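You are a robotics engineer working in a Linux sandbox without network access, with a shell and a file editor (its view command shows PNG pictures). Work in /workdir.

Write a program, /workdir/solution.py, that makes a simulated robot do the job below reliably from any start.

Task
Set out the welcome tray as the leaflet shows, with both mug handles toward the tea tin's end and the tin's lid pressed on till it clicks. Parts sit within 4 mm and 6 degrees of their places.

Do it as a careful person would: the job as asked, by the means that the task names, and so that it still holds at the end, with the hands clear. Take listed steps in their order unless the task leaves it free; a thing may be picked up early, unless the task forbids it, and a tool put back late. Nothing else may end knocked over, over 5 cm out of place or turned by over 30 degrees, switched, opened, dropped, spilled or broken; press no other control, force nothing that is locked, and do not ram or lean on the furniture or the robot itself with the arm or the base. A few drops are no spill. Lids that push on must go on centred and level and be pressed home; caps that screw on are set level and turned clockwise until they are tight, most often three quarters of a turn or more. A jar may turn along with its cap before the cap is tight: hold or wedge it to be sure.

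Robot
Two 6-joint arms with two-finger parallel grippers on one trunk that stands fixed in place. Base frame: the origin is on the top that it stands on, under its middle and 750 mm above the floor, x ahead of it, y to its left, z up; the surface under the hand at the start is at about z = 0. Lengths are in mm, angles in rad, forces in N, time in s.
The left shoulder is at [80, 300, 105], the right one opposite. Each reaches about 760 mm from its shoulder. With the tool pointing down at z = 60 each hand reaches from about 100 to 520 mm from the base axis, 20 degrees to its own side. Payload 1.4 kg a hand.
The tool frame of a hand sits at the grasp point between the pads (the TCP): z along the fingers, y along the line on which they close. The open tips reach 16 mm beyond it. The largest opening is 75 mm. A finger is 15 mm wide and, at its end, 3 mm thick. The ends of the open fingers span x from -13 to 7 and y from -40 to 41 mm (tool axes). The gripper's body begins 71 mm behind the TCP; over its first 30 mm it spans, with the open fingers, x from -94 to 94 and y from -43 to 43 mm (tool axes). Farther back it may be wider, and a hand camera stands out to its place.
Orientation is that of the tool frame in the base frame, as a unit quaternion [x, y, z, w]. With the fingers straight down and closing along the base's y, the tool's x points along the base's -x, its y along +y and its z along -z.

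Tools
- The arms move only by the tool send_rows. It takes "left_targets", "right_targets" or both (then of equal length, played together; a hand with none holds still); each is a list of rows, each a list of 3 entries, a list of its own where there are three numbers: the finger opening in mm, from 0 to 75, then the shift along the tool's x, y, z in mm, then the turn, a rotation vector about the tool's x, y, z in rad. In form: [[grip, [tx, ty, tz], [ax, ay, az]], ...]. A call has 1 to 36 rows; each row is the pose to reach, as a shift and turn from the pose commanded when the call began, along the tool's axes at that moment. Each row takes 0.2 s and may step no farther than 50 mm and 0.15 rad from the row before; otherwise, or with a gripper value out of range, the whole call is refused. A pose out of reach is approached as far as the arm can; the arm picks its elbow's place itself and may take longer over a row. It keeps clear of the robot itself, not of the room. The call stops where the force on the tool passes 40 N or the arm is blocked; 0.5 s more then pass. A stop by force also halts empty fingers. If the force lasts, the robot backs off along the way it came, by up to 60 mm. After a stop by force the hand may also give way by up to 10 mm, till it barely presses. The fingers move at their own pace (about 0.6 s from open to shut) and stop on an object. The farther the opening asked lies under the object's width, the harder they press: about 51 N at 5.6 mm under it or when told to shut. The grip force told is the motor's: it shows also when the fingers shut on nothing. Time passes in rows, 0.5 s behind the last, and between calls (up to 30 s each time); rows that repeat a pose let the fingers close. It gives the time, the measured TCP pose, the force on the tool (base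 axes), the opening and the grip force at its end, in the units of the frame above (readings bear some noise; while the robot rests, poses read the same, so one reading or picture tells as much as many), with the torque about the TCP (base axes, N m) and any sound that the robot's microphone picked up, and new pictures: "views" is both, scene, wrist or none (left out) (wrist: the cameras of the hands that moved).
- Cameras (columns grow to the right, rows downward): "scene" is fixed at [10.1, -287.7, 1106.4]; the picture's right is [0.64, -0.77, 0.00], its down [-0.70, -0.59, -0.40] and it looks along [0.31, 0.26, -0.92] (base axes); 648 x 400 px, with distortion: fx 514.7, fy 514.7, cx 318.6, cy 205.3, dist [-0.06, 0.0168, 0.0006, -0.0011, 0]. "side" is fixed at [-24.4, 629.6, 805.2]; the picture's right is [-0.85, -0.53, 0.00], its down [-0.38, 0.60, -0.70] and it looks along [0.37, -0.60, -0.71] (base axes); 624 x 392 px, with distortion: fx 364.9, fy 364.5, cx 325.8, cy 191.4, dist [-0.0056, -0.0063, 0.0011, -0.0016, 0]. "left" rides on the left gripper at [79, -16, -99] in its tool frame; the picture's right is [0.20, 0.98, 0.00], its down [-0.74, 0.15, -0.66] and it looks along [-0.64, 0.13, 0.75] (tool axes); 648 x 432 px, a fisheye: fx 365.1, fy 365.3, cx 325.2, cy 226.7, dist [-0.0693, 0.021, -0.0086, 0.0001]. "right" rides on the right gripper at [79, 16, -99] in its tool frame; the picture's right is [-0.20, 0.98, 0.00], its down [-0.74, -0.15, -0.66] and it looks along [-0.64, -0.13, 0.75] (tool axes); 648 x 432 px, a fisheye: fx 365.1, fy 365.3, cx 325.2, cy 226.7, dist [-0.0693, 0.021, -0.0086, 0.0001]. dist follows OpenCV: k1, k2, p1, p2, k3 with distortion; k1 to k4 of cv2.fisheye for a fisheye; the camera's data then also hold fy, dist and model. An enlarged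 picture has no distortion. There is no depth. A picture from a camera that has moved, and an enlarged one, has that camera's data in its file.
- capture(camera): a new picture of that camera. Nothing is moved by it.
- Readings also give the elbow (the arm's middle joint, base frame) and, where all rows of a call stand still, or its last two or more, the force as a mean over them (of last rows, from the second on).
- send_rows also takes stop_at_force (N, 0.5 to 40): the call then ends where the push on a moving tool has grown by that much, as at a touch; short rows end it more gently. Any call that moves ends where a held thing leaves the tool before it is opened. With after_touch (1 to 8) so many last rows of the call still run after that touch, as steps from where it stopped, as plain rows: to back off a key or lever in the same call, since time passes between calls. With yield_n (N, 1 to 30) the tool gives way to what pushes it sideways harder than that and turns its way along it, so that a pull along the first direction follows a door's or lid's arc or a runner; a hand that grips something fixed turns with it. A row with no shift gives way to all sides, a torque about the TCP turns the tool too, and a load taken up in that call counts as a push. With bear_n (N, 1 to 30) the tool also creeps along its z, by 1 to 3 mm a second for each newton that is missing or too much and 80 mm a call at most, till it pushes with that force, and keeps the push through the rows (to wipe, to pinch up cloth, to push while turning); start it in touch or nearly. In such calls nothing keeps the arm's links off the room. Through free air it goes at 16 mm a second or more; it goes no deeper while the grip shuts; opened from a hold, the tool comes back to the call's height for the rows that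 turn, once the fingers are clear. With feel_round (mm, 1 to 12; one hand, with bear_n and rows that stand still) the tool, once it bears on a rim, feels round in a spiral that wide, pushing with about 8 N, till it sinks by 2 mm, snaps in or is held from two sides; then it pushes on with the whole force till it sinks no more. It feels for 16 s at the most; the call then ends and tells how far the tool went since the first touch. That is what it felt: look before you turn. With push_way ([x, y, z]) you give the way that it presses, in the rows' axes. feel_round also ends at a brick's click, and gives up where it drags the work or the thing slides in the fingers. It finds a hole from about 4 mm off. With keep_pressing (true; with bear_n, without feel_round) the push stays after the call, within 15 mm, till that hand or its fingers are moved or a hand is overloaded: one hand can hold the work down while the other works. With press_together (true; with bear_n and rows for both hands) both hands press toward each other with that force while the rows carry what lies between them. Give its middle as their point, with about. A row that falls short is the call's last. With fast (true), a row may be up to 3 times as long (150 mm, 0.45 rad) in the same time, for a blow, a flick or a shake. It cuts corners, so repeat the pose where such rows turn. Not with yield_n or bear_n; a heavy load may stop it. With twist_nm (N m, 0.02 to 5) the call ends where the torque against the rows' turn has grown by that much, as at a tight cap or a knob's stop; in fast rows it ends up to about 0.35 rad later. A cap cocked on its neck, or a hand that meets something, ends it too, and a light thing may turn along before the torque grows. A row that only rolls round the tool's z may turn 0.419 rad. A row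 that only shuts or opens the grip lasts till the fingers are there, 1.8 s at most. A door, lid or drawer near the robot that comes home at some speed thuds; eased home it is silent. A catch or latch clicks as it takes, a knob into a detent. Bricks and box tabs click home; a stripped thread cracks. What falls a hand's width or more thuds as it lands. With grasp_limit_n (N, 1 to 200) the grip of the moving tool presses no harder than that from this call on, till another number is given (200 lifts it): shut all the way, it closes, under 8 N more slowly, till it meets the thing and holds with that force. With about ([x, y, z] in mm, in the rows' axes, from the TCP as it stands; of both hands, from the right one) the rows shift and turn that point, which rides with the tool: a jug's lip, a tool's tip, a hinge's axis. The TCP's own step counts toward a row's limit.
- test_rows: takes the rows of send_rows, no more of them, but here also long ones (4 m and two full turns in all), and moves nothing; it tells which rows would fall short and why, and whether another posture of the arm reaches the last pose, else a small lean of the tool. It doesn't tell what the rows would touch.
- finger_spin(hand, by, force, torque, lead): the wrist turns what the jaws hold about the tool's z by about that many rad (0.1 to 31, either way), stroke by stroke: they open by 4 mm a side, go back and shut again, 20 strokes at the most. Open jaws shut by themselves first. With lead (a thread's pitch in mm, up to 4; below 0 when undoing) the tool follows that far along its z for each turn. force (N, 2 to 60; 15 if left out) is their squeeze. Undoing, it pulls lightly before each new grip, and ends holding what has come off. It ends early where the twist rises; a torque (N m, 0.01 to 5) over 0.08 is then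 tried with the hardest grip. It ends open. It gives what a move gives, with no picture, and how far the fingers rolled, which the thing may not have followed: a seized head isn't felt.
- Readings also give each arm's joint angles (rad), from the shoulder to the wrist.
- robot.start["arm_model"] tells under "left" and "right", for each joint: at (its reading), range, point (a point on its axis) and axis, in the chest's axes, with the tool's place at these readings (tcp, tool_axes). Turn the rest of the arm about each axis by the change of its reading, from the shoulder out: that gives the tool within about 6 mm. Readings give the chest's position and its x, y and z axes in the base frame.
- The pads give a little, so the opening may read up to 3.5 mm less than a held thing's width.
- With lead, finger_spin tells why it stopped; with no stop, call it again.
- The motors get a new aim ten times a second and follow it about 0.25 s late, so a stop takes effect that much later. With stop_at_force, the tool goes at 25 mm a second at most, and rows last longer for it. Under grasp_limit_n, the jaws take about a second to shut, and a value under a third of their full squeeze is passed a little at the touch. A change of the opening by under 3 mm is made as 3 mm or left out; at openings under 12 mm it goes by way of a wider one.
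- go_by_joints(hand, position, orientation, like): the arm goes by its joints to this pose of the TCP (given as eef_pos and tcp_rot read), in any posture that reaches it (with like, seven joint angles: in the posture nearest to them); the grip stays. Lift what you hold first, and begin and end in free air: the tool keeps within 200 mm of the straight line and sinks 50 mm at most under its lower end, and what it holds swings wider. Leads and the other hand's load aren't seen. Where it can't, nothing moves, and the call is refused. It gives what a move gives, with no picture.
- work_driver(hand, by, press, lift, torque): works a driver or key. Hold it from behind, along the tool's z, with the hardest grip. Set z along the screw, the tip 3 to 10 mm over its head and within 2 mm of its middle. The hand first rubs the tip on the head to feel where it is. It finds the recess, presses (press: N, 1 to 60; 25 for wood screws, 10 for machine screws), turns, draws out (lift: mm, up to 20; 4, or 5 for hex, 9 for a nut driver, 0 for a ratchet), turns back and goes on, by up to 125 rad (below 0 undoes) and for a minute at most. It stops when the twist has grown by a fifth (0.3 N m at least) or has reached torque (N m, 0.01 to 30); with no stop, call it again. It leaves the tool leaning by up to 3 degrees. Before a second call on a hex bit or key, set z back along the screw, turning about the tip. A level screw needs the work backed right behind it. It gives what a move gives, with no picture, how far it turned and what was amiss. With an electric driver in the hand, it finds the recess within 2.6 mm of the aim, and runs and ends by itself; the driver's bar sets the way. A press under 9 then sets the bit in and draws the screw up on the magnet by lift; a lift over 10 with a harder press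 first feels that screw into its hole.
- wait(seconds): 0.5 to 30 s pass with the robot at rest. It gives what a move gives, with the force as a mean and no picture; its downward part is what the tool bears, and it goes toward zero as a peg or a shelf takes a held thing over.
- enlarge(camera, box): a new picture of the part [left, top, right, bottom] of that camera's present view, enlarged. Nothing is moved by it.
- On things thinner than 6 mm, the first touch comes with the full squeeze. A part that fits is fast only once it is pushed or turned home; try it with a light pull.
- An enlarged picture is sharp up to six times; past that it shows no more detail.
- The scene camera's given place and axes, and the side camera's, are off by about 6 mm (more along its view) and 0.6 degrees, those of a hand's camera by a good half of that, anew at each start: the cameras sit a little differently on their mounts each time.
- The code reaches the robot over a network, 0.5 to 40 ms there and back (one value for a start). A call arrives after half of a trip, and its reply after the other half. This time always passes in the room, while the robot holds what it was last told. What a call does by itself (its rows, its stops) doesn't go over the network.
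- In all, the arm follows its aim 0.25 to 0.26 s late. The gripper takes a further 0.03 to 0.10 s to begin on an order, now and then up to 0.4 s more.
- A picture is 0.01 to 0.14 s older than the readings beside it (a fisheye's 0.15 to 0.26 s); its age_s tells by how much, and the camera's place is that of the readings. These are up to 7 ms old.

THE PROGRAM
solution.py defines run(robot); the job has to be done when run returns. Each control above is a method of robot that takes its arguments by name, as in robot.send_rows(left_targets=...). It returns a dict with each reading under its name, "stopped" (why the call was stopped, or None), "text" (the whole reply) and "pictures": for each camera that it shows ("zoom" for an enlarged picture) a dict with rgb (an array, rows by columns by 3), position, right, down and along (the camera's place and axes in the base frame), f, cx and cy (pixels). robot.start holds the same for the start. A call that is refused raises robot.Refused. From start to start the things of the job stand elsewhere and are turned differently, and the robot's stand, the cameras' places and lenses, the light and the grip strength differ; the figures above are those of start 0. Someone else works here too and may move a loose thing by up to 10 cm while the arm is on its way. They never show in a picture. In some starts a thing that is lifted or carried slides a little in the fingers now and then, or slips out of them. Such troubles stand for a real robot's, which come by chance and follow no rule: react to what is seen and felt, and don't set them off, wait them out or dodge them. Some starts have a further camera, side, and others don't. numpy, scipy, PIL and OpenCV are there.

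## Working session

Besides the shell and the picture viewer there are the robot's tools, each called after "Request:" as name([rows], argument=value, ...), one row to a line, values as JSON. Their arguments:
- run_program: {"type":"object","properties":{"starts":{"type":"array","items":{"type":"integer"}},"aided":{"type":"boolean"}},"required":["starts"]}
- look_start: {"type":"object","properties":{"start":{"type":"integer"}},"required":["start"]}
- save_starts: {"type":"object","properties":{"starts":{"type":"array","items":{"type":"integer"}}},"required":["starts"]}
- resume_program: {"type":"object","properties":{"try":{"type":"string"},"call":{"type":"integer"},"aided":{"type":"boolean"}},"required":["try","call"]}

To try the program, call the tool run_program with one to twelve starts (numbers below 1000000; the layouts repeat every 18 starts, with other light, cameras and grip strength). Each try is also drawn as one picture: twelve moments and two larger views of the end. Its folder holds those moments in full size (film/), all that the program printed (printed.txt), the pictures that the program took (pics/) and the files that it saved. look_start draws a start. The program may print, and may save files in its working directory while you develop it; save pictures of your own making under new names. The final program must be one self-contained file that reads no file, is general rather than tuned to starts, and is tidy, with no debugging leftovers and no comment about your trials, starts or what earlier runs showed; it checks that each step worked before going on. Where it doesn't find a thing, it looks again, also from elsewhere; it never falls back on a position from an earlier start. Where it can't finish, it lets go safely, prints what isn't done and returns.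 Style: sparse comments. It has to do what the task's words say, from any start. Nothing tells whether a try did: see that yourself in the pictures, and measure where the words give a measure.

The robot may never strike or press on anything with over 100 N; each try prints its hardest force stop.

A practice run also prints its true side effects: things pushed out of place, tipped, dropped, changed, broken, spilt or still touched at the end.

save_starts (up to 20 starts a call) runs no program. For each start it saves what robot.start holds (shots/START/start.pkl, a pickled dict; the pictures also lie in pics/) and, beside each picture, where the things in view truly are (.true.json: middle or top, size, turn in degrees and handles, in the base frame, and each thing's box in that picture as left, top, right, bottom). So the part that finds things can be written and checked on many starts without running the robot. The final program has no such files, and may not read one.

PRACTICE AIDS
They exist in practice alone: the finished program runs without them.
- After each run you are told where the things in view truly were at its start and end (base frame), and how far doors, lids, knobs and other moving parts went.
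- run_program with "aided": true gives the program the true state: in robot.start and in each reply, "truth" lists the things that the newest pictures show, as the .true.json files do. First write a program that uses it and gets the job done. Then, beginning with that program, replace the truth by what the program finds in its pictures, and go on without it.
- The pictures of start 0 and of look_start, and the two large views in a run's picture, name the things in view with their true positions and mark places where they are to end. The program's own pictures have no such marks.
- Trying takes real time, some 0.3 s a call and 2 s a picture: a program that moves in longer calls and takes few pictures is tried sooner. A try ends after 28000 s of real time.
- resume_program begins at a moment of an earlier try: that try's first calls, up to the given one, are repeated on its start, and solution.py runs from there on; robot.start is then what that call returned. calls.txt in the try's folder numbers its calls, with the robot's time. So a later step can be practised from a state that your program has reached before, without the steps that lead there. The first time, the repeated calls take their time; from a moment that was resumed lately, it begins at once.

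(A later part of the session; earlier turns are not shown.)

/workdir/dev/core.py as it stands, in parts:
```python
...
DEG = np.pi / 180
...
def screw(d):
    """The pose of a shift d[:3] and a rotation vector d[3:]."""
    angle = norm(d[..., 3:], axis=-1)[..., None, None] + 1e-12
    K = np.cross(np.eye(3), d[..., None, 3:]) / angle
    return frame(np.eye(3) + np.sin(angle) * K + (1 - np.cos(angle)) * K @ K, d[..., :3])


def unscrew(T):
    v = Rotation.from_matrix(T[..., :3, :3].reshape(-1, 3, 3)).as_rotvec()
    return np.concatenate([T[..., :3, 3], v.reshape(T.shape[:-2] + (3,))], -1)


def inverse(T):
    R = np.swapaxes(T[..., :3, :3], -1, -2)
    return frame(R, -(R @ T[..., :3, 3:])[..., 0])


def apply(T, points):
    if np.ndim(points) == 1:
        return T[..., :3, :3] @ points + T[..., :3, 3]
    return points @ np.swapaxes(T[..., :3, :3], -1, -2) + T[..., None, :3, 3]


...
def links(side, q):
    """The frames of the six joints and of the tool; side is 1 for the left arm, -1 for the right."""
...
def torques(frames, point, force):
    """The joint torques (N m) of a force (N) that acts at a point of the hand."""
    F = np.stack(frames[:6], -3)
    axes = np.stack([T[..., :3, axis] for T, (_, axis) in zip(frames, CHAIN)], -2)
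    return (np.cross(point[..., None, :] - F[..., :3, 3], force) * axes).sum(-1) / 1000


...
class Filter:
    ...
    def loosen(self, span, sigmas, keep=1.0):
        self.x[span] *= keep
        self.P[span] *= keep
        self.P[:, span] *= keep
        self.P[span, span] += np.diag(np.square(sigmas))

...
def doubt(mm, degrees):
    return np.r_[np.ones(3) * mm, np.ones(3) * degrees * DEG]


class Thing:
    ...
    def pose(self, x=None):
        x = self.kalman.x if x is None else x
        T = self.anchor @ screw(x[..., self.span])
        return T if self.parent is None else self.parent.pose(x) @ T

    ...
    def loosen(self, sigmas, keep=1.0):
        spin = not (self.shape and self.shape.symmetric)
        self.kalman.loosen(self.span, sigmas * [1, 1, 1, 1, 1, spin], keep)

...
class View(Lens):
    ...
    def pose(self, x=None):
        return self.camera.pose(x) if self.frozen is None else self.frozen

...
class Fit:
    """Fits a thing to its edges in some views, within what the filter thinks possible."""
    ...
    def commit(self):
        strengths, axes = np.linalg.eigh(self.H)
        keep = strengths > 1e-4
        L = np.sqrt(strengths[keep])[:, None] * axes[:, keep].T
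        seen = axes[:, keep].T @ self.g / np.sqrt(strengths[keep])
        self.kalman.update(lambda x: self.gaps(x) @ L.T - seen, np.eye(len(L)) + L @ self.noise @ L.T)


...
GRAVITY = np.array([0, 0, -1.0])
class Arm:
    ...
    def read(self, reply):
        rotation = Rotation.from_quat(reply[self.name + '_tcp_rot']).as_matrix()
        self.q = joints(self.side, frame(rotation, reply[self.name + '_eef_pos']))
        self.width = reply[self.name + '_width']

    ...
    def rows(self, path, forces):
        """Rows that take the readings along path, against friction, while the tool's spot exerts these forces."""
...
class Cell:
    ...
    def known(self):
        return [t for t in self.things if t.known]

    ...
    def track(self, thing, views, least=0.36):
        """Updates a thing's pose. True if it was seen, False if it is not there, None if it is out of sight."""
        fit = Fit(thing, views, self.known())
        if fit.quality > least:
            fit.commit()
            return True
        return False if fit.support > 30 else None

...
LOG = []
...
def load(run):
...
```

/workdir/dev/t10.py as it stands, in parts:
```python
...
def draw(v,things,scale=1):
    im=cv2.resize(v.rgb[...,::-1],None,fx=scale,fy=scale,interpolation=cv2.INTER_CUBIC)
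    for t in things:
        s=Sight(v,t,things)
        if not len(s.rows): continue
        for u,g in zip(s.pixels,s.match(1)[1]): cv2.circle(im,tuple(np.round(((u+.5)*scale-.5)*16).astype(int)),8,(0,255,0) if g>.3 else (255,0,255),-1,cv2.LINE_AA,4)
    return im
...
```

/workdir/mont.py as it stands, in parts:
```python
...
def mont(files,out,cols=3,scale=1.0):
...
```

View /workdir/v/a.png

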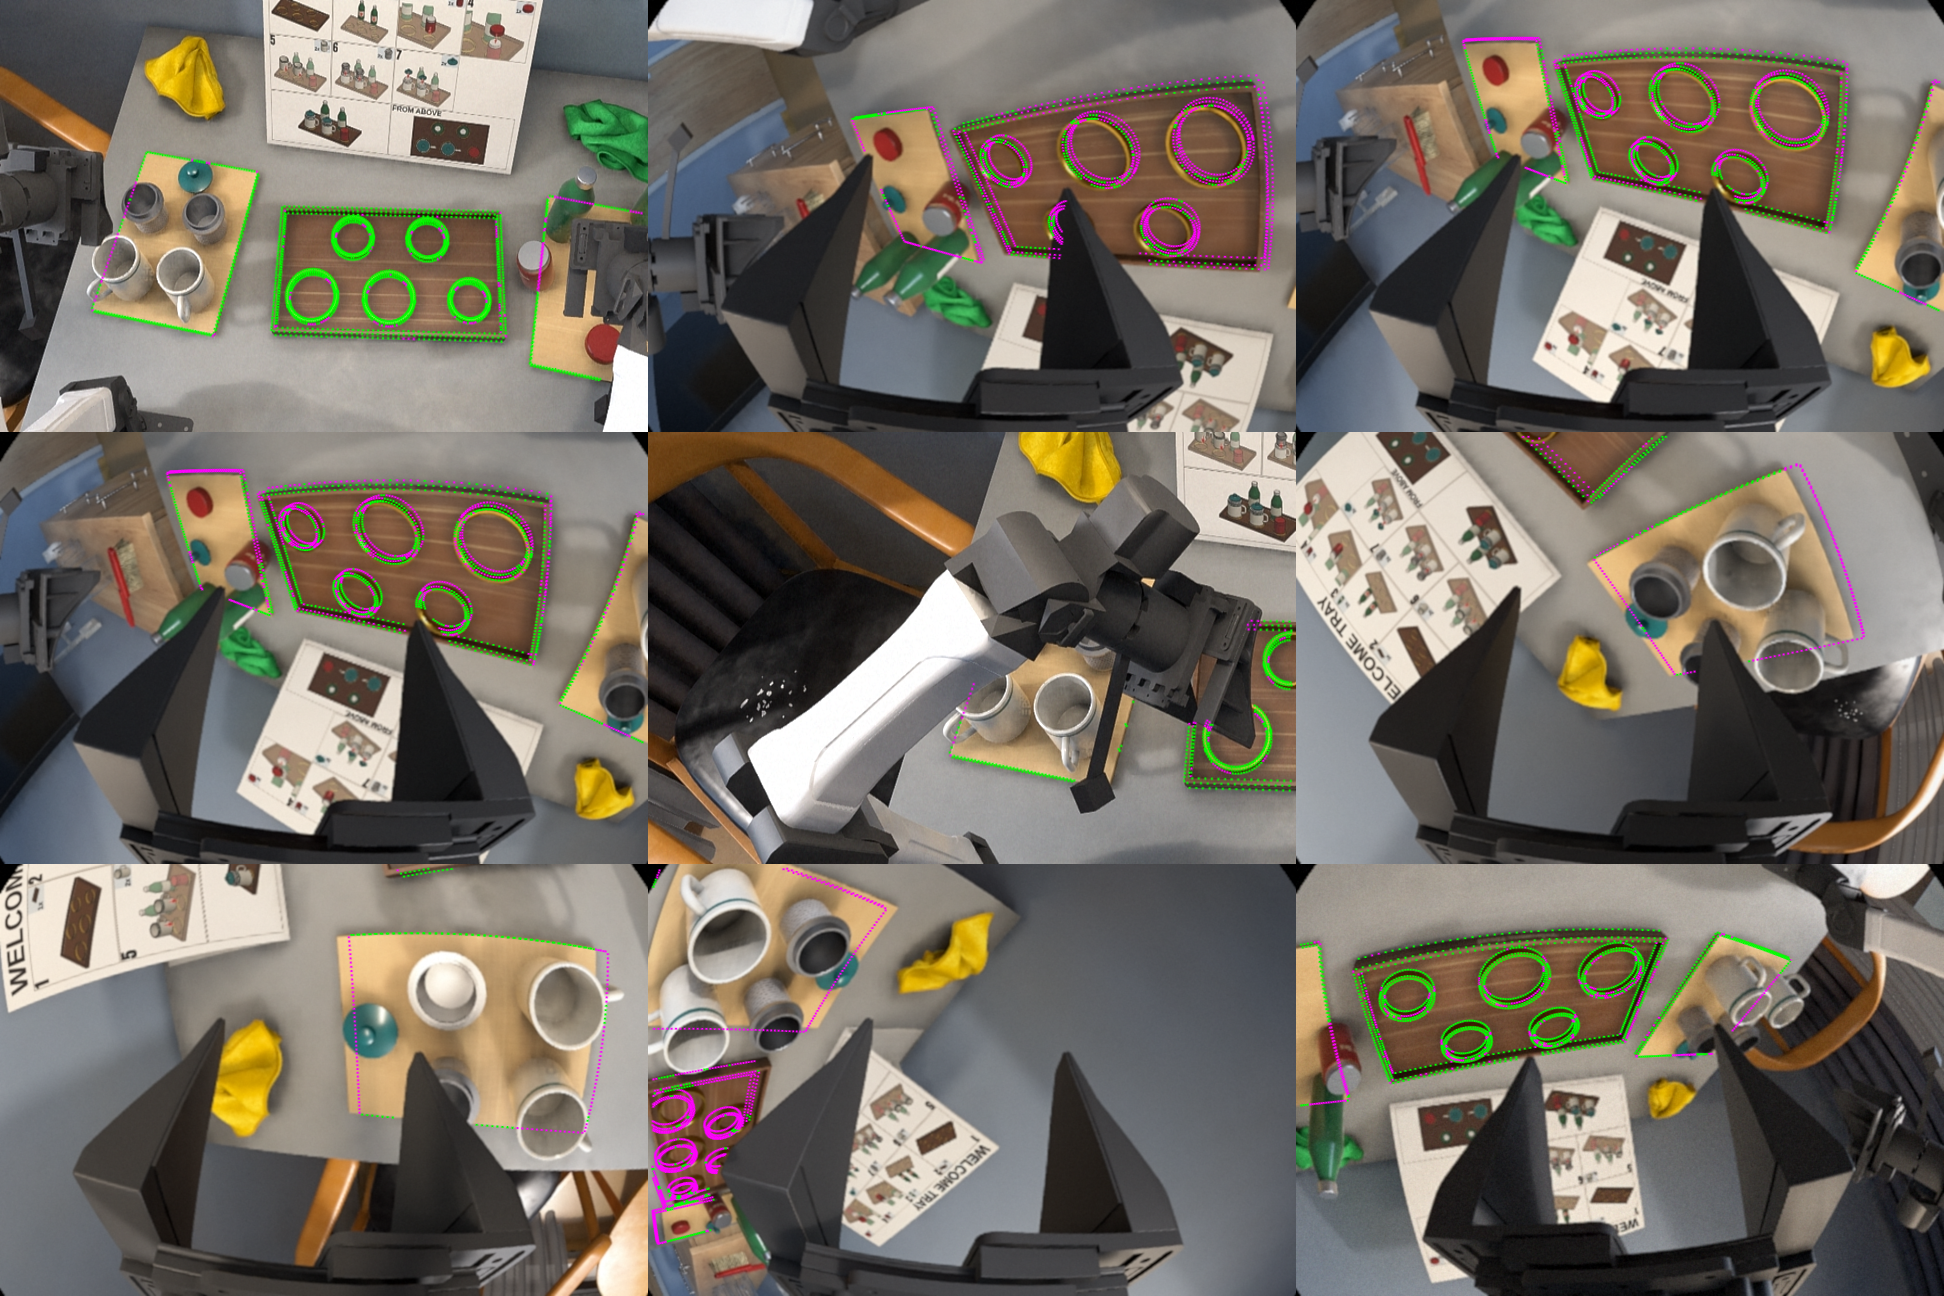

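```bash
cd /workdir && cat dev/replay.py; cat > dev/t17.py <<'E'
from t10 import *
run=sys.argv[1]
start,L,ST=load(run)
core.LOG[:]=L
for c in sorted(ST):
    if c>int(sys.argv[2]): break
    j,V=pickle.loads(ST[c])
    if not V or V[0].camera.kind=='scene': continue
    arm=V[0].camera.parent
    out=[c,arm.name,(arm.q/DEG).round(),'off',j.kalman.x[arm.offsets]/DEG,'give',j.kalman.x[arm.give]/DEG]
    print(*out)
    f=Fit(arm.jaws,V,j.known());print('    jaws',round(f.quality,2),f.error[:3],f.error[3:]/DEG);f.commit()
    for t in (j.tray,*j.boards):
        if t.known:
            f=Fit(t,V,j.known())
            if f.sights:
                print('   ',t.kind,round(f.quality,2),round(f.support),'err',f.error[:3],f.error[3:]/DEG,'prior',np.sqrt(np.diag(f.prior))/doubt(1,1),'chi',round(f.error@f.stiffness@f.error,1))
                if f.quality>.36:f.commit()
E
python3 dev/t17.py 015_start14 44
```

```text
import sys,resource,pickle,time;sys.path.insert(0,'dev')
import core
from core import *
class End(BaseException): pass
class Fake:
    class Refused(Exception): pass
    def __init__(s,run,upto):
        s.start,s.log,_=core.load(run);del s.log[upto:];s.i=0
    def __getattr__(s,name):
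        def call(**k):
            if s.i>=len(s.log) or s.log[s.i][0]!=name: print('end at',s.i,name);raise End
            s.i+=1;core.LOG.append(s.log[s.i-1]);core._truth(s.log[s.i-1][2]);return s.log[s.i-1][2]
        return call
if __name__=='__main__':
    print('import',rss());r=Fake(sys.argv[1],int(sys.argv[2]));print('log',rss(),resource.getrusage(0).ru_maxrss//1024)
    print({k:v['rgb'].shape for n,_,o in r.log[:20] for k,v in (o.get('pictures') or {}).items()})
    Cell.look,Cell.overlook=core._look,core._overlook
    import tracemalloc;tracemalloc.start()
    try: core._run(r)
    except End: pass
    print('peak',tracemalloc.get_traced_memory()[1]>>20,'rss',resource.getrusage(0).ru_maxrss//1024,'cpu',time.process_time())
8 left [-49.   9.  71.  78.  28. -21.] off [0. 0. 0. 0. 0. 0.] give [0. 0. 0. 0. 0. 0.]
    jaws 0.75 [ 1.4 -2.9  1.4] [ 0.3  0.2 -0.1]
    tray 0.71 1031 err [-11.3   7.3   6.2] [ 2.   0.  -0.3] prior [22.4 20.9 15.4  2.5  2.7  2.1] chi 2.3
11 left [-46.  -6.  81.  75.  19. -32.] off [-0.   0.6  0.1 -0.3  1.3 -1.1] give [ 0.  0.  0. -0. -0. -0.]
    jaws 0.83 [ 0.  -0.  -0.2] [ 0.1  0.1 -0.1]
    tray 0.51 1072 err [-1.4 -0.   2.5] [1.2 0.1 0.6] prior [1.8 1.8 2.  0.3 0.3 0.2] chi 41.3
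13 left [-46.  -6.  81.  75.  19. -32.] off [-1.1  1.2  0.3 -1.1  1.4 -2.6] give [ 0.  -0.1  0.   0.2  0.1 -0. ]
    jaws 0.83 [-0.1 -0.   0. ] [ 0.   0.1 -0. ]
    tray 0.51 1071 err [-0.1 -0.2  0.4] [0.3 0.  0.2] prior [0.5 0.5 0.8 0.1 0.1 0.1] chi 8.5
17 left [-21. -22.  94.  81.   1. -59.] off [-1.1  1.2  0.3 -0.9  1.4 -2.8] give [ 0.  -0.1  0.   0.2  0.1 -0. ]
    jaws 0.66 [-0.2 -0.   0.2] [ 0.1 -0.   0. ]
    tray 0.52 104 err [-0.1  3.   1.1] [ 0.2 -0.1  0.1] prior [2.2 3.4 2.1 0.3 0.3 0.3] chi 1.0
    board 0.31 242 err [-2.   1.3 -2. ] [0.1 0.1 0.3] prior [0.7 1.4 1.5 0.3 0.2 0.2] chi 11.1
20 left [  5.   9.  72.  82.  18. -65.] off [-0.8  1.1  0.3 -0.6  1.6 -2.4] give [ 0.  -0.1  0.   0.1  0.1 -0. ]
    jaws 0.68 [-0.   0.1  0.2] [0.1 0.  0.1]
    tray 0.64 18 err [0. 0. 0.] [-0. -0.  0.] prior [2.4 2.2 2.  0.3 0.3 0.3] chi 0.0
    board 0.47 207 err [-0.8 -0.1 -1.8] [-0.1 -0.2  0.2] prior [0.8 2.1 1.5 0.3 0.3 0.3] chi 4.4
23 left [ 23. -30. 102.  64.   9.  81.] off [-0.9  0.9  0.3 -0.5  1.5 -2.5] give [ 0.  -0.1  0.   0.2  0.1 -0. ]
    jaws 0.78 [-0.  -0.   0.1] [-0.  -0.  -0.1]
    tray 0.22 460 err [-5.7  5.8  1.9] [-0.1 -0.2  0.2] prior [2.4 3.3 2.9 0.4 0.3 0.3] chi 13.8
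    board 0.32 128 err [-6.1  2.7  0.3] [0.1 0.3 0.4] prior [2.3 2.7 1.8 0.4 0.3 0.3] chi 8.5
27 right [ 57. -21.  92.  79.  -6.  32.] off [0. 0. 0. 0. 0. 0.] give [0. 0. 0. 0. 0. 0.]
    jaws 0.65 [-6.9  0.5  9.6] [-0.   0.1  0.2]
    tray 0.64 959 err [-1.3 -3.2 -4.7] [-1.7  1.5 -3.8] prior [22.9 20.5 15.5  2.5  2.6  2.3] chi 4.4
    board 0.65 154 err [ 0.3  1.2 -0.3] [-0.   0.  -0.1] prior [1.  1.1 1.2 0.2 0.2 0.2] chi 2.3
29 right [ 57. -21.  92.  79.  -6.  32.] off [ 0.7 -0.3 -0.1  0.9  0.5 -3.7] give [ 0. -0. -0.  0.  0.  0.]
    jaws 0.66 [-0.2 -0.   0.3] [0.  0.1 0.1]
    tray 0.65 959 err [-0.  -0.3  0.2] [-0. -0.  0.] prior [0.4 0.7 0.7 0.1 0.1 0.1] chi 0.4
    board 0.64 154 err [0.2 0.2 0. ] [-0.  0.  0.] prior [1.  0.7 0.8 0.1 0.1 0.1] chi 0.7
32 right [ 12. -15.  98.  52. -18. -80.] off [ 0.7 -0.3 -0.1  0.9  0.4 -3.7] give [ 0. -0. -0.  0.  0.  0.]
    jaws 0.66 [-0.1 -0.   0.2] [ 0. -0.  0.]
    tray 0.67 915 err [ 4.1 -1.  -2.1] [-0.2 -0.7 -0.3] prior [5.2 3.  2.  0.5 0.4 0.4] chi 4.4
    board 0.77 79 err [0.5 0.3 0.2] [ 0.1  0.1 -0. ] prior [1.3 0.8 1.  0.2 0.1 0.2] chi 0.8
36 right [-15.  -1.  69.  78.  11. -90.] off [ 1.  -0.2  0.   0.8  0.3 -3.3] give [ 0.  -0.  -0.  -0.1 -0.1 -0. ]
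    jaws 0.73 [-0.1 -0.1 -0. ] [ 0.1 -0.1 -0.1]
    tray 0.59 268 err [ 3.6 -1.5 -2.5] [-0.4 -0.2 -0.8] prior [2.6 3.9 2.2 0.3 0.3 0.3] chi 18.7
    board 0.77 188 err [-0.3 -1.1  2.1] [-0.2  0.1  0.5] prior [1.  1.  1.5 0.2 0.2 0.2] chi 7.2
39 right [-1.  0. 79. 82.  6. 78.] off [ 1.3 -0.3  0.2  0.6  0.2 -3. ] give [ 0.  -0.  -0.  -0.1  0.4  0.1]
    jaws 0.77 [ 0.1 -0.1  0.1] [ 0.  -0.1 -0.1]
    tray 0.64 46 err [-1.7 -1.2  0.8] [-0.1  0.2 -0. ] prior [1.8 2.2 1.8 0.3 0.3 0.3] chi 1.2
    board 0.52 202 err [-0.1 -0.2  0.6] [0.2 0.5 0.2] prior [0.9 1.  1.4 0.2 0.3 0.3] chi 5.3
42 right [ 5.  1. 73. 81. 12. 88.] off [ 1.1 -0.1  0.1  0.5  0.1 -3.1] give [ 0.  -0.1 -0.   0.2  0.4  0.1]
    jaws 0.76 [-0.1 -0.1  0.2] [-0.  -0.1 -0.1]
    tray 0.67 188 err [ 0.4  0.2 -0.5] [ 0.  -0.1 -0. ] prior [1.2 1.4 1.4 0.2 0.2 0.2] chi 0.2
    board 0.52 195 err [-0.1  0.3  0.3] [ 0.1  0.2 -0. ] prior [0.7 0.7 1.1 0.2 0.2 0.2] chi 1.4
```

```bash
cd /workdir && ls -la runs/*/log.pkl | awk '{print $5/1e6, $9}'; ls dev; python3 - <<'E'
import sys;sys.path.insert(0,'dev')
from core import *
start,L,ST=load('015_start14')
print([t for t in start['truth'] if 'tray' in t['name']])
for i in range(0,24):
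    n,k,o=L[i]
    print(i,n,o.get('time_s'),o.get('left_eef_pos'),o.get('left_joint angles'),[ (p.get('age_s')) for p in (o.get('pictures') or {}).values()])
E
```

```text
44.5764 runs/005_start24/log.pkl
44.5764 runs/005_start6/log.pkl
29.4705 runs/006_start6/log.pkl
22.2856 runs/007_start6/log.pkl
17.379 runs/008_start8/log.pkl
57.1229 runs/009_start6/log.pkl
160.312 runs/013_start0/log.pkl
152.621 runs/013_start1/log.pkl
161.198 runs/013_start4/log.pkl
146.186 runs/013_start6/log.pkl
146.149 runs/013_start8/log.pkl
121.997 runs/013_start9/log.pkl
173.616 runs/014_start12/log.pkl
179.764 runs/014_start16/log.pkl
177.929 runs/015_start13/log.pkl
108.594 runs/015_start14/log.pkl
186.337 runs/015_start15/log.pkl
71.1896 runs/015_start17/log.pkl
90.325 runs/015_start2/log.pkl
171.629 runs/015_start3/log.pkl
171.644 runs/015_start5/log.pkl
81.7359 runs/015_start9/log.pkl
core.py
exp1.py
kin.py
kin_core.py
moves.py
pnp.pkl
pnp2.pkl
press.py
replay.py
rp.py
shapes.pkl
sub.py
t1.py
t10.py
t11.py
t12.py
t13.py
t14.py
t15.py
t16.py
t17.py
t2.py
t3.py
t4.py
t5.py
t6.py
t7.py
t8.py
t9.py
vis0.py
vis1.py
[{'name': 'welcome tray', 'centre': [342.0, -59.0, 11.0], 'size': [356.0, 196.0, 22.0], 'yaw': -84.0, 'tilt': 0, 'foot_top_z': [0.0, 22.0]}, {'name': 'tray leaflet', 'centre': [631.0, -31.0, 133.0], 'size': [420.0, 193.0, 265.0], 'yaw': -90.0, 'tilt': 0, 'foot_top_z': [0.0, 265.0]}]
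0 send_rows 2.4 [397.9, 296.6, 239.9] [0.007, 0.068, 0.0, 1.311, 1.288, 1.567, 0.007] []
1 send_rows 4.7 [397.9, 296.8, 240.1] [0.005, 0.068, 0.0, 1.311, 1.288, 1.566, 0.007] []
2 send_rows 7.1 [250.7, 329.6, 260.8] [-0.215, -0.504, 0.0, 1.684, 1.375, 1.452, -0.18] []
3 send_rows 9.7 [249.6, 330.0, 260.0] [-0.225, -0.508, 0.0, 1.689, 1.375, 1.443, -0.185] []
4 enlarge None None None [0.113]
5 send_rows 15.6 [208.6, -11.8, 255.5] [0.859, 0.155, 0.0, 1.232, 1.368, 1.091, 0.374] []
6 wait 16.7 [208.8, -11.8, 255.4] [0.859, 0.155, 0.0, 1.232, 1.368, 1.091, 0.374] []
7 capture None None None [0.195]
8 send_rows 19.0 [210.8, 38.6, 275.4] [0.796, -0.103, 0.0, 1.412, 1.316, 1.244, 0.55] []
9 wait 20.0 [210.8, 38.6, 275.4] [0.796, -0.103, 0.0, 1.412, 1.316, 1.244, 0.55] []
10 capture None None None [0.221]
11 wait 21.4 [210.8, 38.6, 275.3] [0.796, -0.103, 0.0, 1.412, 1.316, 1.244, 0.55] []
12 capture None None None [0.199]
13 enlarge None None None [0.114]
14 send_rows 27.8 [255.8, 180.8, 258.6] [0.37, -0.386, 0.0, 1.646, 1.407, 1.555, 1.033] []
15 wait 28.8 [256.0, 181.1, 258.6] [0.368, -0.386, 0.0, 1.646, 1.407, 1.555, 1.033] []
16 capture None None None [0.222]
17 send_rows 31.7 [408.1, 240.4, 250.3] [-0.086, 0.154, 0.0, 1.253, 1.424, 1.257, 1.134] []
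18 wait 32.7 [408.1, 240.4, 250.3] [-0.086, 0.154, 0.0, 1.253, 1.424, 1.257, 1.134] []
19 capture None None None [0.202]
20 send_rows 39.2 [300.4, 419.7, 288.4] [-0.396, -0.531, 0.0, 1.78, 1.107, 1.419, -1.408] []
21 wait 40.2 [300.4, 419.7, 288.4] [-0.396, -0.531, 0.0, 1.78, 1.107, 1.419, -1.408] []
22 capture None None None [0.194]
23 send_rows 43.9 [251.4, 330.3, 259.2] [-0.223, -0.506, 0.0, 1.693, 1.368, 1.445, -0.187] []
```

```bash
cd /workdir && cat > dev/t18.py <<'E'
# camera poses relative to the tray, for arm-model studies
from t10 import *
out={}
for run in sys.argv[1:]:
    start,L,ST=load(run);core.LOG[:]=L;rows=[]
    for c in sorted(ST):
        j,V=pickle.loads(ST[c])
        if not j.tray.known: continue
        for v in V:
            if v.camera.kind=='scene': continue
            arm=v.camera.parent
            P=j.kalman.P.copy();x=j.kalman.x.copy()
            best=None
            for s in (1,4):
                j.kalman.P=P.copy();j.kalman.loosen(arm.slack,doubt(2,0.5)*s)
                f=Fit(j.tray,[v],j.known())
                if f.support<250: break
                if best is None or f.quality>best.quality: best=f
            j.kalman.P=P
            if best is not None and best.quality>0.5:
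                s=best.sights[0];T=s.expected@screw(best.error)
                rows.append(dict(c=c,arm=arm.name,q=arm.q,way=arm.way,weight=arm.weight,T=T,cov=np.linalg.inv(best.H+1e-6*np.eye(6))+best.noise,quality=best.quality,support=best.support,
                                 mount=inverse(arm.pose())@arm.camera.pose(),tray=j.tray.pose(),force=arm.force,aim=arm.aim))
    out[run]=rows;print(run,len(rows),flush=True)
    pickle.dump(rows,open(f'dev/cal_{run}.pkl','wb'))
E
(python3 dev/t18.py 015_start14 015_start2 015_start3 015_start5 &  python3 dev/t18.py 015_start13 015_start15 015_start17 015_start9 ; wait)
```

```text
015_start14 58
015_start13 68
015_start2 38
015_start15 111
015_start3 105
015_start17 28
015_start9 45
015_start5 95
```

```bash
cd /workdir && cat > dev/t19.py <<'E'
from t10 import *
from scipy.optimize import least_squares
import glob
def model(p,side,q,weight,mount,extra=None):
    F=links(side,q)
    sag=torques(F,apply(F[6],np.array([-44,0,-110.])),7*GRAVITY)+torques(F,F[6][...,:3,3],weight[:,None]*GRAVITY)+torques(F,F[3][...,:3,3],11*GRAVITY)
    dq=p[:6]+p[6:12]*sag
    if extra is not None: dq=dq+extra(p[24:],sag)
    return inverse(links(side,q+dq)[6]@mount@screw(p[12:18])),sag
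for f in sorted(glob.glob('dev/cal_*.pkl')):
    rows=pickle.load(open(f,'rb'))
    for name,side in (('left',1),('right',-1)):
        R_=[r for r in rows if r['arm']==name and abs(r['force'][2]-r['weight'])<.5]
        keep=[];
        for r in R_:
            if not keep or np.abs(r['q']-keep[-1]['q']).max()>0.02: keep.append(r)
        R_=keep
        if len(R_)<8: continue
        q=np.array([r['q'] for r in R_]);w=np.array([r['weight'] for r in R_]);way=np.array([r['way'] for r in R_]);T=np.array([r['T'] for r in R_])
        W=np.array([np.linalg.cholesky(np.linalg.inv(r['cov']+np.diag(doubt(.3,.05)**2))).T for r in R_])
        mount,tray=R_[-1]['mount'],R_[-1]['tray']
        res=[]
        for label,extra,sig in (('plain',None,[]),('way',lambda e,s:e*way,[.5*DEG]*6),('sign',lambda e,s:e*np.tanh(s/.05),[.5*DEG]*6),('both',lambda e,s:e[:6]*way+e[6:]*np.tanh(s/.05),[.5*DEG]*12)):
            S=np.r_[np.array([1,1,1,2.5,2,2,.01,.1,.15,.6,.6,.3])*DEG,doubt(3.5,.3),doubt(8,.5),sig]
            def r(p,raw=False):
                P,sag=model(p,side,q,w,mount,extra)
                d=unscrew(inverse(T)@P@tray@screw(p[18:24]))
                if raw: return d,sag
                return np.r_[np.einsum('nij,nj->ni',W,d).ravel(),p/S]
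            s=least_squares(r,np.zeros(len(S)),x_scale=S,loss='soft_l1',f_scale=2)
            d,sag=r(s.x,True)
            print(f[8:-4],name,len(R_),label,'cost',round(s.cost/len(R_),1),'rms mm',np.sqrt((d[:,:3]**2).mean(0)),'deg',np.sqrt((d[:,3:]**2).mean(0)).__truediv__(DEG).round(2).tolist(),(s.x[24:]/DEG).round(2).tolist())
E
python3 dev/t19.py
```

```text
Traceback (most recent call last):
  File "/workdir/dev/t19.py", line 30, in <module>
    s=least_squares(r,np.zeros(len(S)),x_scale=S,loss='soft_l1',f_scale=2)
  File "/workdir/dev/t19.py", line 26, in r
    P,sag=model(p,side,q,w,mount,extra)
          ~~~~~^^^^^^^^^^^^^^^^^^^^^^^^
  File "/workdir/dev/t19.py", line 6, in model
    sag=torques(F,apply(F[6],np.array([-44,0,-110.])),7*GRAVITY)+torques(F,F[6][...,:3,3],weight[:,None]*GRAVITY)+torques(F,F[3][...,:3,3],11*GRAVITY)
                                                                 ~~~~~~~^^^^^^^^^^^^^^^^^^^^^^^^^^^^^^^^^^^^^^^^^
  File "/workdir/dev/core.py", line 126, in torques
    return (np.cross(point[..., None, :] - F[..., :3, 3], force) * axes).sum(-1) / 1000
            ~~~~~~~~^^^^^^^^^^^^^^^^^^^^^^^^^^^^^^^^^^^^^^^^^^^^
ValueError: shape mismatch: objects cannot be broadcast to a single shape.  Mismatch is between arg 0 with shape (21, 6) and arg 1 with shape (21,).
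```

```bash
cd /workdir && sed -i 's/weight\[:,None\]\*GRAVITY/weight[:,None,None]*GRAVITY/' dev/t19.py && python3 dev/t19.py
```

```text
015_start13 left 21 plain cost 6.9 rms mm [1.1 1.1 1. ] deg [0.25, 0.23, 0.16] []
015_start13 left 21 way cost 6.0 rms mm [1.1 1.  0.9] deg [0.23, 0.2, 0.13] [-0.05, 0.06, 0.04, 0.11, 0.0, 0.08]
015_start13 left 21 sign cost 6.5 rms mm [1.1 1.  1. ] deg [0.24, 0.23, 0.16] [-0.0, -0.16, 0.1, 0.14, 0.23, -0.0]
015_start13 left 21 both cost 5.4 rms mm [0.9 0.9 0.9] deg [0.22, 0.2, 0.13] [-0.04, 0.06, 0.05, 0.14, 0.04, 0.1, 0.0, -0.17, 0.11, 0.33, 0.29, -0.03]
015_start13 right 16 plain cost 2.9 rms mm [0.2 0.8 0.3] deg [0.15, 0.08, 0.15] []
015_start13 right 16 way cost 1.4 rms mm [0.2 0.4 0.3] deg [0.12, 0.08, 0.1] [-0.11, -0.03, -0.01, 0.0, -0.06, 0.0]
015_start13 right 16 sign cost 2.8 rms mm [0.2 0.7 0.3] deg [0.13, 0.08, 0.13] [-0.0, 0.2, 0.07, -0.03, -0.06, 0.2]
015_start13 right 16 both cost 1.3 rms mm [0.2 0.4 0.3] deg [0.09, 0.07, 0.1] [-0.12, -0.03, -0.01, -0.0, -0.06, -0.0, 0.0, 0.19, 0.02, -0.04, 0.1, 0.06]
015_start14 left 12 plain cost 3.6 rms mm [0.7 0.5 0.5] deg [0.17, 0.14, 0.15] []
015_start14 left 12 way cost 2.1 rms mm [0.4 0.2 0.5] deg [0.17, 0.11, 0.11] [-0.11, -0.05, -0.01, -0.04, -0.02, -0.04]
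015_start14 left 12 sign cost 3.6 rms mm [0.7 0.5 0.5] deg [0.17, 0.13, 0.15] [-0.0, 0.02, -0.02, 0.07, 0.07, -0.01]
015_start14 left 12 both cost 2.1 rms mm [0.4 0.2 0.5] deg [0.15, 0.11, 0.11] [-0.11, -0.05, -0.01, -0.04, -0.03, -0.04, 0.0, 0.01, -0.1, 0.06, 0.07, 0.02]
015_start14 right 21 plain cost 3.7 rms mm [0.9 0.5 0.8] deg [0.16, 0.12, 0.1] []
015_start14 right 21 way cost 2.0 rms mm [0.5 0.3 0.8] deg [0.15, 0.1, 0.06] [-0.12, 0.05, -0.01, 0.06, -0.04, -0.03]
015_start14 right 21 sign cost 3.5 rms mm [0.9 0.5 0.8] deg [0.17, 0.11, 0.1] [-0.0, 0.01, -0.07, 0.24, 0.04, -0.06]
015_start14 right 21 both cost 1.9 rms mm [0.5 0.3 0.8] deg [0.15, 0.1, 0.06] [-0.13, 0.05, -0.01, 0.07, -0.04, -0.02, 0.0, 0.05, -0.14, 0.17, 0.08, 0.02]
015_start15 left 30 plain cost 2.5 rms mm [0.5 0.6 0.3] deg [0.1, 0.07, 0.1] []
015_start15 left 30 way cost 1.8 rms mm [0.4 0.4 0.3] deg [0.1, 0.06, 0.07] [-0.1, -0.0, 0.01, 0.02, -0.02, -0.0]
015_start15 left 30 sign cost 2.1 rms mm [0.5 0.5 0.3] deg [0.09, 0.07, 0.1] [0.0, 0.04, 0.02, 0.13, 0.18, -0.03]
015_start15 left 30 both cost 1.3 rms mm [0.3 0.3 0.3] deg [0.09, 0.07, 0.07] [-0.1, -0.0, 0.0, -0.0, -0.02, -0.01, 0.0, 0.03, 0.04, 0.11, 0.2, -0.04]
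015_start15 right 29 plain cost 3.0 rms mm [0.5 0.6 0.2] deg [0.08, 0.06, 0.12] []
015_start15 right 29 way cost 1.4 rms mm [0.3 0.3 0.2] deg [0.07, 0.06, 0.07] [-0.11, -0.02, 0.02, -0.0, -0.01, -0.01]
015_start15 right 29 sign cost 2.9 rms mm [0.5 0.6 0.2] deg [0.07, 0.06, 0.12] [0.0, 0.05, -0.04, 0.29, 0.07, -0.0]
015_start15 right 29 both cost 1.2 rms mm [0.3 0.3 0.2] deg [0.07, 0.06, 0.07] [-0.12, -0.02, 0.02, 0.0, -0.01, -0.01, -0.0, 0.04, 0.04, 0.36, 0.01, 0.05]
015_start17 right 8 plain cost 2.2 rms mm [0.1 0.3 0.2] deg [0.13, 0.09, 0.13] []
015_start17 right 8 way cost 1.1 rms mm [0.2 0.2 0.2] deg [0.08, 0.04, 0.04] [-0.16, -0.02, -0.03, -0.05, -0.08, -0.04]
015_start17 right 8 sign cost 1.4 rms mm [0.2 0.3 0.3] deg [0.09, 0.07, 0.06] [0.0, 0.08, -0.06, 0.03, 0.04, 0.28]
015_start17 right 8 both cost 0.9 rms mm [0.1 0.1 0.2] deg [0.05, 0.04, 0.04] [-0.14, -0.03, -0.02, -0.04, -0.03, -0.04, -0.0, 0.02, -0.06, 0.09, 0.13, 0.1]
015_start2 left 14 plain cost 4.0 rms mm [0.4 0.5 0.6] deg [0.18, 0.12, 0.11] []
015_start2 left 14 way cost 3.0 rms mm [0.3 0.4 0.5] deg [0.15, 0.1, 0.11] [-0.11, -0.05, -0.01, 0.03, -0.01, -0.07]
015_start2 left 14 sign cost 3.6 rms mm [0.4 0.4 0.6] deg [0.19, 0.11, 0.09] [-0.0, 0.08, -0.03, 0.01, 0.19, -0.07]
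015_start2 left 14 both cost 2.6 rms mm [0.3 0.4 0.5] deg [0.16, 0.09, 0.09] [-0.11, -0.05, -0.02, 0.02, 0.01, -0.06, 0.0, 0.09, -0.0, 0.0, 0.2, -0.03]
015_start2 right 12 plain cost 2.3 rms mm [0.4 0.5 0.3] deg [0.1, 0.09, 0.11] []
015_start2 right 12 way cost 1.0 rms mm [0.2 0.2 0.2] deg [0.1, 0.09, 0.06] [-0.11, -0.01, -0.02, -0.04, -0.05, 0.02]
015_start2 right 12 sign cost 2.2 rms mm [0.4 0.5 0.2] deg [0.1, 0.1, 0.11] [0.0, -0.16, 0.14, -0.09, 0.03, 0.08]
015_start2 right 12 both cost 1.0 rms mm [0.2 0.2 0.2] deg [0.09, 0.09, 0.05] [-0.11, -0.01, -0.02, -0.03, -0.05, 0.01, 0.0, -0.14, 0.16, -0.1, -0.05, 0.04]
015_start3 left 33 plain cost 3.1 rms mm [0.7 0.8 0.4] deg [0.09, 0.1, 0.14] []
015_start3 left 33 way cost 1.6 rms mm [0.5 0.6 0.4] deg [0.07, 0.09, 0.12] [-0.12, -0.01, -0.01, -0.0, -0.02, -0.03]
015_start3 left 33 sign cost 3.0 rms mm [0.7 0.8 0.4] deg [0.09, 0.1, 0.13] [-0.0, 0.04, -0.1, -0.0, 0.07, -0.06]
015_start3 left 33 both cost 1.5 rms mm [0.5 0.5 0.4] deg [0.08, 0.1, 0.11] [-0.12, -0.01, -0.01, 0.0, -0.02, -0.03, 0.0, 0.03, -0.06, 0.0, 0.12, -0.11]
015_start3 right 23 plain cost 3.2 rms mm [0.5 0.6 0.5] deg [0.19, 0.14, 0.09] []
015_start3 right 23 way cost 2.0 rms mm [0.3 0.4 0.4] deg [0.19, 0.12, 0.06] [-0.1, 0.02, -0.05, -0.05, -0.04, -0.04]
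015_start3 right 23 sign cost 2.7 rms mm [0.4 0.5 0.5] deg [0.16, 0.13, 0.09] [-0.0, -0.04, -0.11, 0.31, 0.1, -0.05]
015_start3 right 23 both cost 1.7 rms mm [0.3 0.3 0.4] deg [0.18, 0.11, 0.06] [-0.1, 0.03, -0.03, -0.03, -0.03, -0.03, -0.0, -0.02, -0.15, 0.23, 0.07, 0.01]
015_start5 left 30 plain cost 2.5 rms mm [0.5 0.5 0.5] deg [0.09, 0.09, 0.12] []
015_start5 left 30 way cost 1.4 rms mm [0.4 0.3 0.5] deg [0.09, 0.09, 0.06] [-0.11, -0.0, 0.01, 0.01, -0.05, 0.01]
015_start5 left 30 sign cost 2.4 rms mm [0.5 0.5 0.4] deg [0.09, 0.1, 0.12] [0.0, 0.02, 0.01, 0.05, 0.1, -0.06]
015_start5 left 30 both cost 1.3 rms mm [0.4 0.3 0.4] deg [0.09, 0.09, 0.06] [-0.11, -0.0, 0.01, 0.01, -0.05, 0.01, -0.0, 0.03, 0.01, 0.03, 0.1, 0.01]
015_start5 right 19 plain cost 3.1 rms mm [0.5 0.6 0.3] deg [0.1, 0.07, 0.14] []
015_start5 right 19 way cost 1.3 rms mm [0.3 0.3 0.3] deg [0.07, 0.06, 0.08] [-0.13, -0.03, 0.02, -0.0, -0.04, -0.06]
015_start5 right 19 sign cost 3.0 rms mm [0.5 0.6 0.3] deg [0.09, 0.08, 0.14] [0.0, -0.09, 0.03, 0.09, 0.12, 0.06]
015_start5 right 19 both cost 1.3 rms mm [0.3 0.3 0.3] deg [0.07, 0.06, 0.08] [-0.12, -0.03, 0.02, -0.0, -0.04, -0.06, -0.0, -0.02, -0.02, 0.09, 0.04, -0.0]
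015_start9 left 8 plain cost 1.6 rms mm [0.3 0.2 0.3] deg [0.06, 0.05, 0.1] []
015_start9 left 8 way cost 0.8 rms mm [0.2 0.2 0.2] deg [0.05, 0.04, 0.06] [-0.14, -0.01, -0.04, -0.0, -0.06, -0.05]
015_start9 left 8 sign cost 1.3 rms mm [0.3 0.2 0.2] deg [0.06, 0.05, 0.09] [-0.0, 0.1, -0.01, 0.02, 0.15, 0.03]
015_start9 left 8 both cost 0.6 rms mm [0.2 0.2 0.2] deg [0.05, 0.04, 0.05] [-0.15, -0.01, -0.03, -0.01, -0.02, -0.05, 0.0, 0.13, -0.04, -0.01, 0.13, -0.02]
015_start9 right 17 plain cost 2.8 rms mm [0.6 0.6 0.4] deg [0.08, 0.08, 0.11] []
015_start9 right 17 way cost 1.3 rms mm [0.3 0.2 0.3] deg [0.08, 0.09, 0.06] [-0.13, -0.01, -0.01, 0.0, -0.02, -0.01]
015_start9 right 17 sign cost 2.8 rms mm [0.6 0.6 0.4] deg [0.08, 0.08, 0.11] [-0.0, 0.14, -0.03, 0.19, 0.04, -0.03]
015_start9 right 17 both cost 1.3 rms mm [0.3 0.3 0.3] deg [0.08, 0.09, 0.07] [-0.13, -0.01, -0.0, 0.0, -0.03, -0.01, -0.0, 0.12, 0.01, 0.19, 0.04, -0.02]
```

```bash
cd /workdir && cat > dev/t20.py <<'E'
exec(open('dev/t19.py').read().split('for f in sorted')[0])
rows=pickle.load(open(f'dev/cal_{sys.argv[1]}.pkl','rb'));name=sys.argv[2];side=1 if name=='left' else -1
R_=[r for r in rows if r['arm']==name and abs(r['force'][2]-r['weight'])<.5]
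keep=[]
for r in R_:
    if not keep or np.abs(r['q']-keep[-1]['q']).max()>0.02: keep.append(r)
R_=keep
q=np.array([r['q'] for r in R_]);w=np.array([r['weight'] for r in R_]);way=np.array([r['way'] for r in R_]);T=np.array([r['T'] for r in R_])
W=np.array([np.linalg.cholesky(np.linalg.inv(r['cov']+np.diag(doubt(.3,.05)**2))).T for r in R_])
mount,tray=R_[-1]['mount'],R_[-1]['tray']
extra=lambda e,s:-0.002*way*[1,0,0,0,0,0]
S=np.r_[np.array([1,1,1,2.5,2,2,.01,.1,.15,.6,.6,.3])*DEG,doubt(3.5,.3),doubt(8,.5)]
def r(p,raw=False):
    P,sag=model(p,side,q,w,mount,extra)
    d=unscrew(inverse(T)@P@tray@screw(p[18:24]))
    if raw: return d,sag
    return np.r_[np.einsum('nij,nj->ni',W,d).ravel(),p/S]
s=least_squares(r,np.zeros(len(S)),x_scale=S,loss='soft_l1',f_scale=2)
d,sag=r(s.x,True)
print((s.x[:12]/DEG).round(2).tolist(),s.x[12:15])
for r_,e,g in zip(R_,d,sag): print(r_['c'],(r_['q']/DEG).round(),round(r_['quality'],2),round(r_['support']),e[:3],(e[3:]/DEG).round(2).tolist(),g[3:].round(2).tolist())
E
python3 dev/t20.py 015_start14 left; python3 dev/t20.py 015_start13 left
```

```text
[1.41, 0.13, 0.0, 0.7, 3.05, -0.1, -0.0, 0.12, 0.13, 0.01, 0.85, 0.01] [0.1 1.8 0. ]
8 [-49.   9.  71.  78.  28. -21.] 0.7 1050 [ 0.   0.2 -0.4] [0.23, -0.07, 0.03] [0.33, -0.17, 0.14]
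11 [-46.  -6.  81.  75.  19. -32.] 0.7 1058 [ 0.  -0.3 -0.6] [0.1, 0.12, -0.06] [0.44, -0.11, 0.13]
23 [ 23. -30. 102.  64.   9.  81.] 0.56 468 [-0.   0.2  0. ] [-0.24, 0.07, -0.11] [0.64, -0.04, 0.09]
52 [-41. -10.  88.  73.   3.  73.] 0.66 953 [-0.7 -0.   0.1] [-0.12, -0.12, 0.07] [0.45, -0.02, 0.02]
72 [-55.   5.  72.  78.   9. -11.] 0.7 1092 [-0.3  0.1 -0.3] [0.23, -0.03, -0.05] [0.39, -0.06, 0.05]
101 [-30. -18. 114.  51.   8.   3.] 0.62 912 [-0.4 -0.4  0.4] [-0.0, 0.1, 0.01] [0.49, -0.04, 0.06]
156 [-44.  -2. 110.  36.   2.  -7.] 0.64 872 [ 0.1 -0.2 -0. ] [-0.01, 0.09, -0.12] [0.55, -0.01, 0.02]
237 [-61.   5.  92.  42.  14.   9.] 0.61 422 [-0.1  0.2  0.3] [0.12, -0.13, -0.02] [0.6, -0.07, 0.13]
273 [-61. -32. 121.  68.  20.   2.] 0.67 465 [ 1.   0.8 -0.8] [0.09, 0.01, 0.05] [0.35, -0.12, 0.11]
280 [-63. -14. 110.  76.  10.  76.] 0.67 573 [ 0.7 -0.1 -0.9] [-0.34, -0.17, 0.08] [0.11, -0.07, 0.02]
287 [-111.  -44.  108.   76.  -11.  -51.] 0.62 437 [ 0.9 -0.2  0.3] [-0.2, -0.28, -0.35] [0.57, 0.06, -0.09]
300 [-21.   4.  87.  80.  -6.  -5.] 0.72 537 [0.2 0.5 0.7] [-0.09, 0.05, 0.11] [0.13, 0.04, -0.01]
[0.65, -0.65, 0.52, -3.73, 0.87, 6.12, -0.0, 0.15, -0.08, -0.18, 1.54, -0.12] [ 0.9  0.8 -0.1]
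8 [-41. -33. 103.  83.  20. -32.] 0.75 999 [-1.9  1.  -0.3] [0.37, 0.21, 0.08] [0.41, -0.12, 0.13]
13 [-15.   1.  85.  73.  18. -91.] 0.78 937 [ 1.6 -0.4  0.6] [-0.45, -0.05, -0.05] [0.3, -0.11, 0.08]
20 [ 28. -13.  94.  82.  -8.  82.] 0.68 374 [-0.8  0.3  0.1] [-0.07, 0.28, -0.03] [0.27, 0.05, -0.03]
63 [-66. -63. 140.  68. -21. -27.] 0.6 973 [-4.1 -2.1  3.8] [-0.64, 0.93, -0.38] [0.51, 0.11, -0.17]
178 [-14.  -2. 114.  48.   6.  10.] 0.72 378 [ 0.2 -0.3 -0.3] [0.07, -0.09, 0.15] [0.34, -0.05, 0.03]
183 [-14.  -1. 117.  43.   7.  10.] 0.72 385 [-0.2  0.3 -0.6] [0.08, -0.17, 0.02] [0.35, -0.05, 0.03]
198 [-12.  -6. 114.  53.   8.  12.] 0.72 343 [ 0.1 -0.2 -0.6] [0.15, -0.16, 0.2] [0.3, -0.05, 0.04]
225 [-16.  -3. 110.  52.  -1.  -5.] 0.74 299 [ 0.1 -0.  -0.4] [0.07, -0.2, 0.07] [0.33, 0.01, -0.0]
229 [-16.  -3. 113.  49.  -1.  -5.] 0.72 279 [ 0.  -0.1 -0.8] [-0.03, -0.21, -0.01] [0.33, 0.0, -0.0]
307 [ 49.  -7. 107.  75.  12.  58.] 0.69 328 [-0.3 -1.3 -0.4] [-0.14, 0.05, 0.1] [0.07, -0.08, 0.01]
313 [ 48.  -5. 111.  72.  13.  58.] 0.69 325 [-0.8 -1.3 -1.2] [-0.08, -0.03, 0.08] [0.04, -0.09, 0.01]
317 [ 46.  -4. 118.  63.  13.  56.] 0.68 282 [-1.4 -3.  -1. ] [-0.18, 0.11, 0.2] [0.05, -0.09, 0.01]
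324 [ 45.  -4. 113.  69.  13.  55.] 0.68 330 [-1.6 -1.6 -0.6] [-0.16, 0.15, 0.06] [0.02, -0.09, 0.02]
331 [-37.  13.  92.  70.  12.  48.] 0.67 337 [0.1 0.1 0.6] [-0.15, -0.02, 0.09] [0.07, -0.08, 0.02]
335 [-37.  13.  96.  67.  12.  48.] 0.6 261 [ 0.3 -0.1  1. ] [-0.06, 0.04, 0.0] [0.06, -0.08, 0.02]
349 [-35.  11.  91.  72.  12.  49.] 0.62 268 [0.2 0.2 0.3] [-0.16, -0.04, -0.01] [0.08, -0.08, 0.02]
468 [-52. -44. 117.  67.  -2. -76.] 0.81 454 [-0.7  1.9 -1.4] [0.56, 0.09, 0.03] [0.58, 0.01, -0.02]
526 [-36.  12.  82.  76.   3.   4.] 0.69 363 [ 0.1 -0.2  0.6] [0.04, -0.09, -0.02] [0.16, -0.02, 0.01]
530 [-36.  11.  87.  72.   3.   4.] 0.67 382 [ 0.4 -0.6  0.6] [0.01, -0.1, -0.04] [0.17, -0.02, 0.01]
543 [-35.   8.  86.  75.   3.   5.] 0.66 375 [ 0.5 -0.2  0.2] [0.01, -0.1, -0.07] [0.18, -0.02, 0.01]
547 [-39. -12.  93.  84.  -7.  -4.] 0.75 424 [-0.3  0.7 -0.2] [0.16, -0.03, 0.07] [0.25, 0.05, -0.03]
```

```bash
cd /workdir && cat > dev/t21.py <<'E'
from t10 import *
start,L,ST=load('015_start14');core.LOG[:]=L
np.set_printoptions(precision=2)
ims=[]
for c in (8,11):
  for s in (0,1,4):
    j,V=pickle.loads(ST[c]);arm=V[0].camera.parent
    j.track(arm.jaws,V)
    f0=Fit(j.tray,V,j.known())
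    j.kalman.loosen(arm.slack,doubt(2,0.5)*s)
    f=Fit(j.tray,V,j.known())
    print(c,s,round(f.quality,2),f.error[:3],f.error[3:]/DEG,'chi0',f.error@f0.stiffness@f.error,'post',np.sqrt(np.diag(np.linalg.inv(f.H)))/doubt(1,1))
    f.commit()
    g=Fit(j.tray,V,j.known());print('   again',round(g.quality,2),g.error[:3],g.error[3:]/DEG,j.kalman.x[arm.offsets]/DEG,j.kalman.x[arm.give]/DEG)
    if s in(0,4): ims.append(draw(V[0],[j.tray],1.5))
mont(ims,'v/a.png',2,1)
E
python3 dev/t21.py
```

```text
8 0 0.71 [-11.3    7.32   6.22] [ 1.96  0.02 -0.25] chi0 2.320606720689172 post [0.09 0.13 0.19 0.1  0.07 0.04]
   again 0.71 [-0.01 -0.    0.01] [ 0.01 -0.01 -0.  ] [-0.04  0.62  0.07 -0.33  1.35 -1.06] [ 0.    0.03  0.01 -0.01 -0.02 -0.  ]
8 1 0.71 [-11.29   7.32   6.22] [ 1.96  0.02 -0.25] chi0 2.324220833373894 post [0.09 0.13 0.19 0.1  0.07 0.04]
   again 0.71 [-0.01 -0.    0.01] [ 0.01 -0.01 -0.  ] [-0.03  0.59  0.08 -0.38  1.28 -1.04] [ 0.    0.03  0.01 -0.01 -0.02 -0.  ]
8 4 0.71 [-11.29   7.32   6.21] [ 1.97  0.01 -0.25] chi0 2.3394528928176554 post [0.09 0.13 0.19 0.1  0.07 0.04]
   again 0.71 [-0.01 -0.01  0.01] [ 0. -0. -0.] [-0.04  0.36  0.06 -0.43  0.73 -0.67] [ 0.    0.02  0.01 -0.01 -0.01 -0.  ]
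11 0 0.51 [-1.36 -0.04  2.49] [1.18 0.11 0.6 ] chi0 41.303851097369865 post [0.12 0.18 0.26 0.11 0.09 0.05]
   again 0.51 [-0.15 -0.16  0.38] [0.32 0.   0.16] [-1.1   1.22  0.3  -1.05  1.43 -2.63] [ 0.   -0.1   0.02  0.23  0.07 -0.01]
11 1 0.7 [-1.06  4.42  0.65] [ 0.01 -0.25  0.54] chi0 12.739107918275359 post [0.11 0.16 0.23 0.1  0.08 0.05]
   again 0.7 [ 0.01  0.06 -0.06] [-0.03 -0.01 -0.  ] [ 0.32  0.56  0.08  0.01  1.57 -0.54] [ 0.    0.03  0.01  0.04  0.02 -0.  ]
11 4 0.7 [-1.06  4.41  0.64] [-0.01 -0.26  0.54] chi0 13.081948099856334 post [0.11 0.16 0.23 0.1  0.08 0.05]
   again 0.7 [ 0.  0. -0.] [-0.01 -0.    0.  ] [ 0.01  0.61  0.07 -0.27  1.41 -1.03] [ 0.    0.03  0.01 -0.   -0.02 -0.  ]
```

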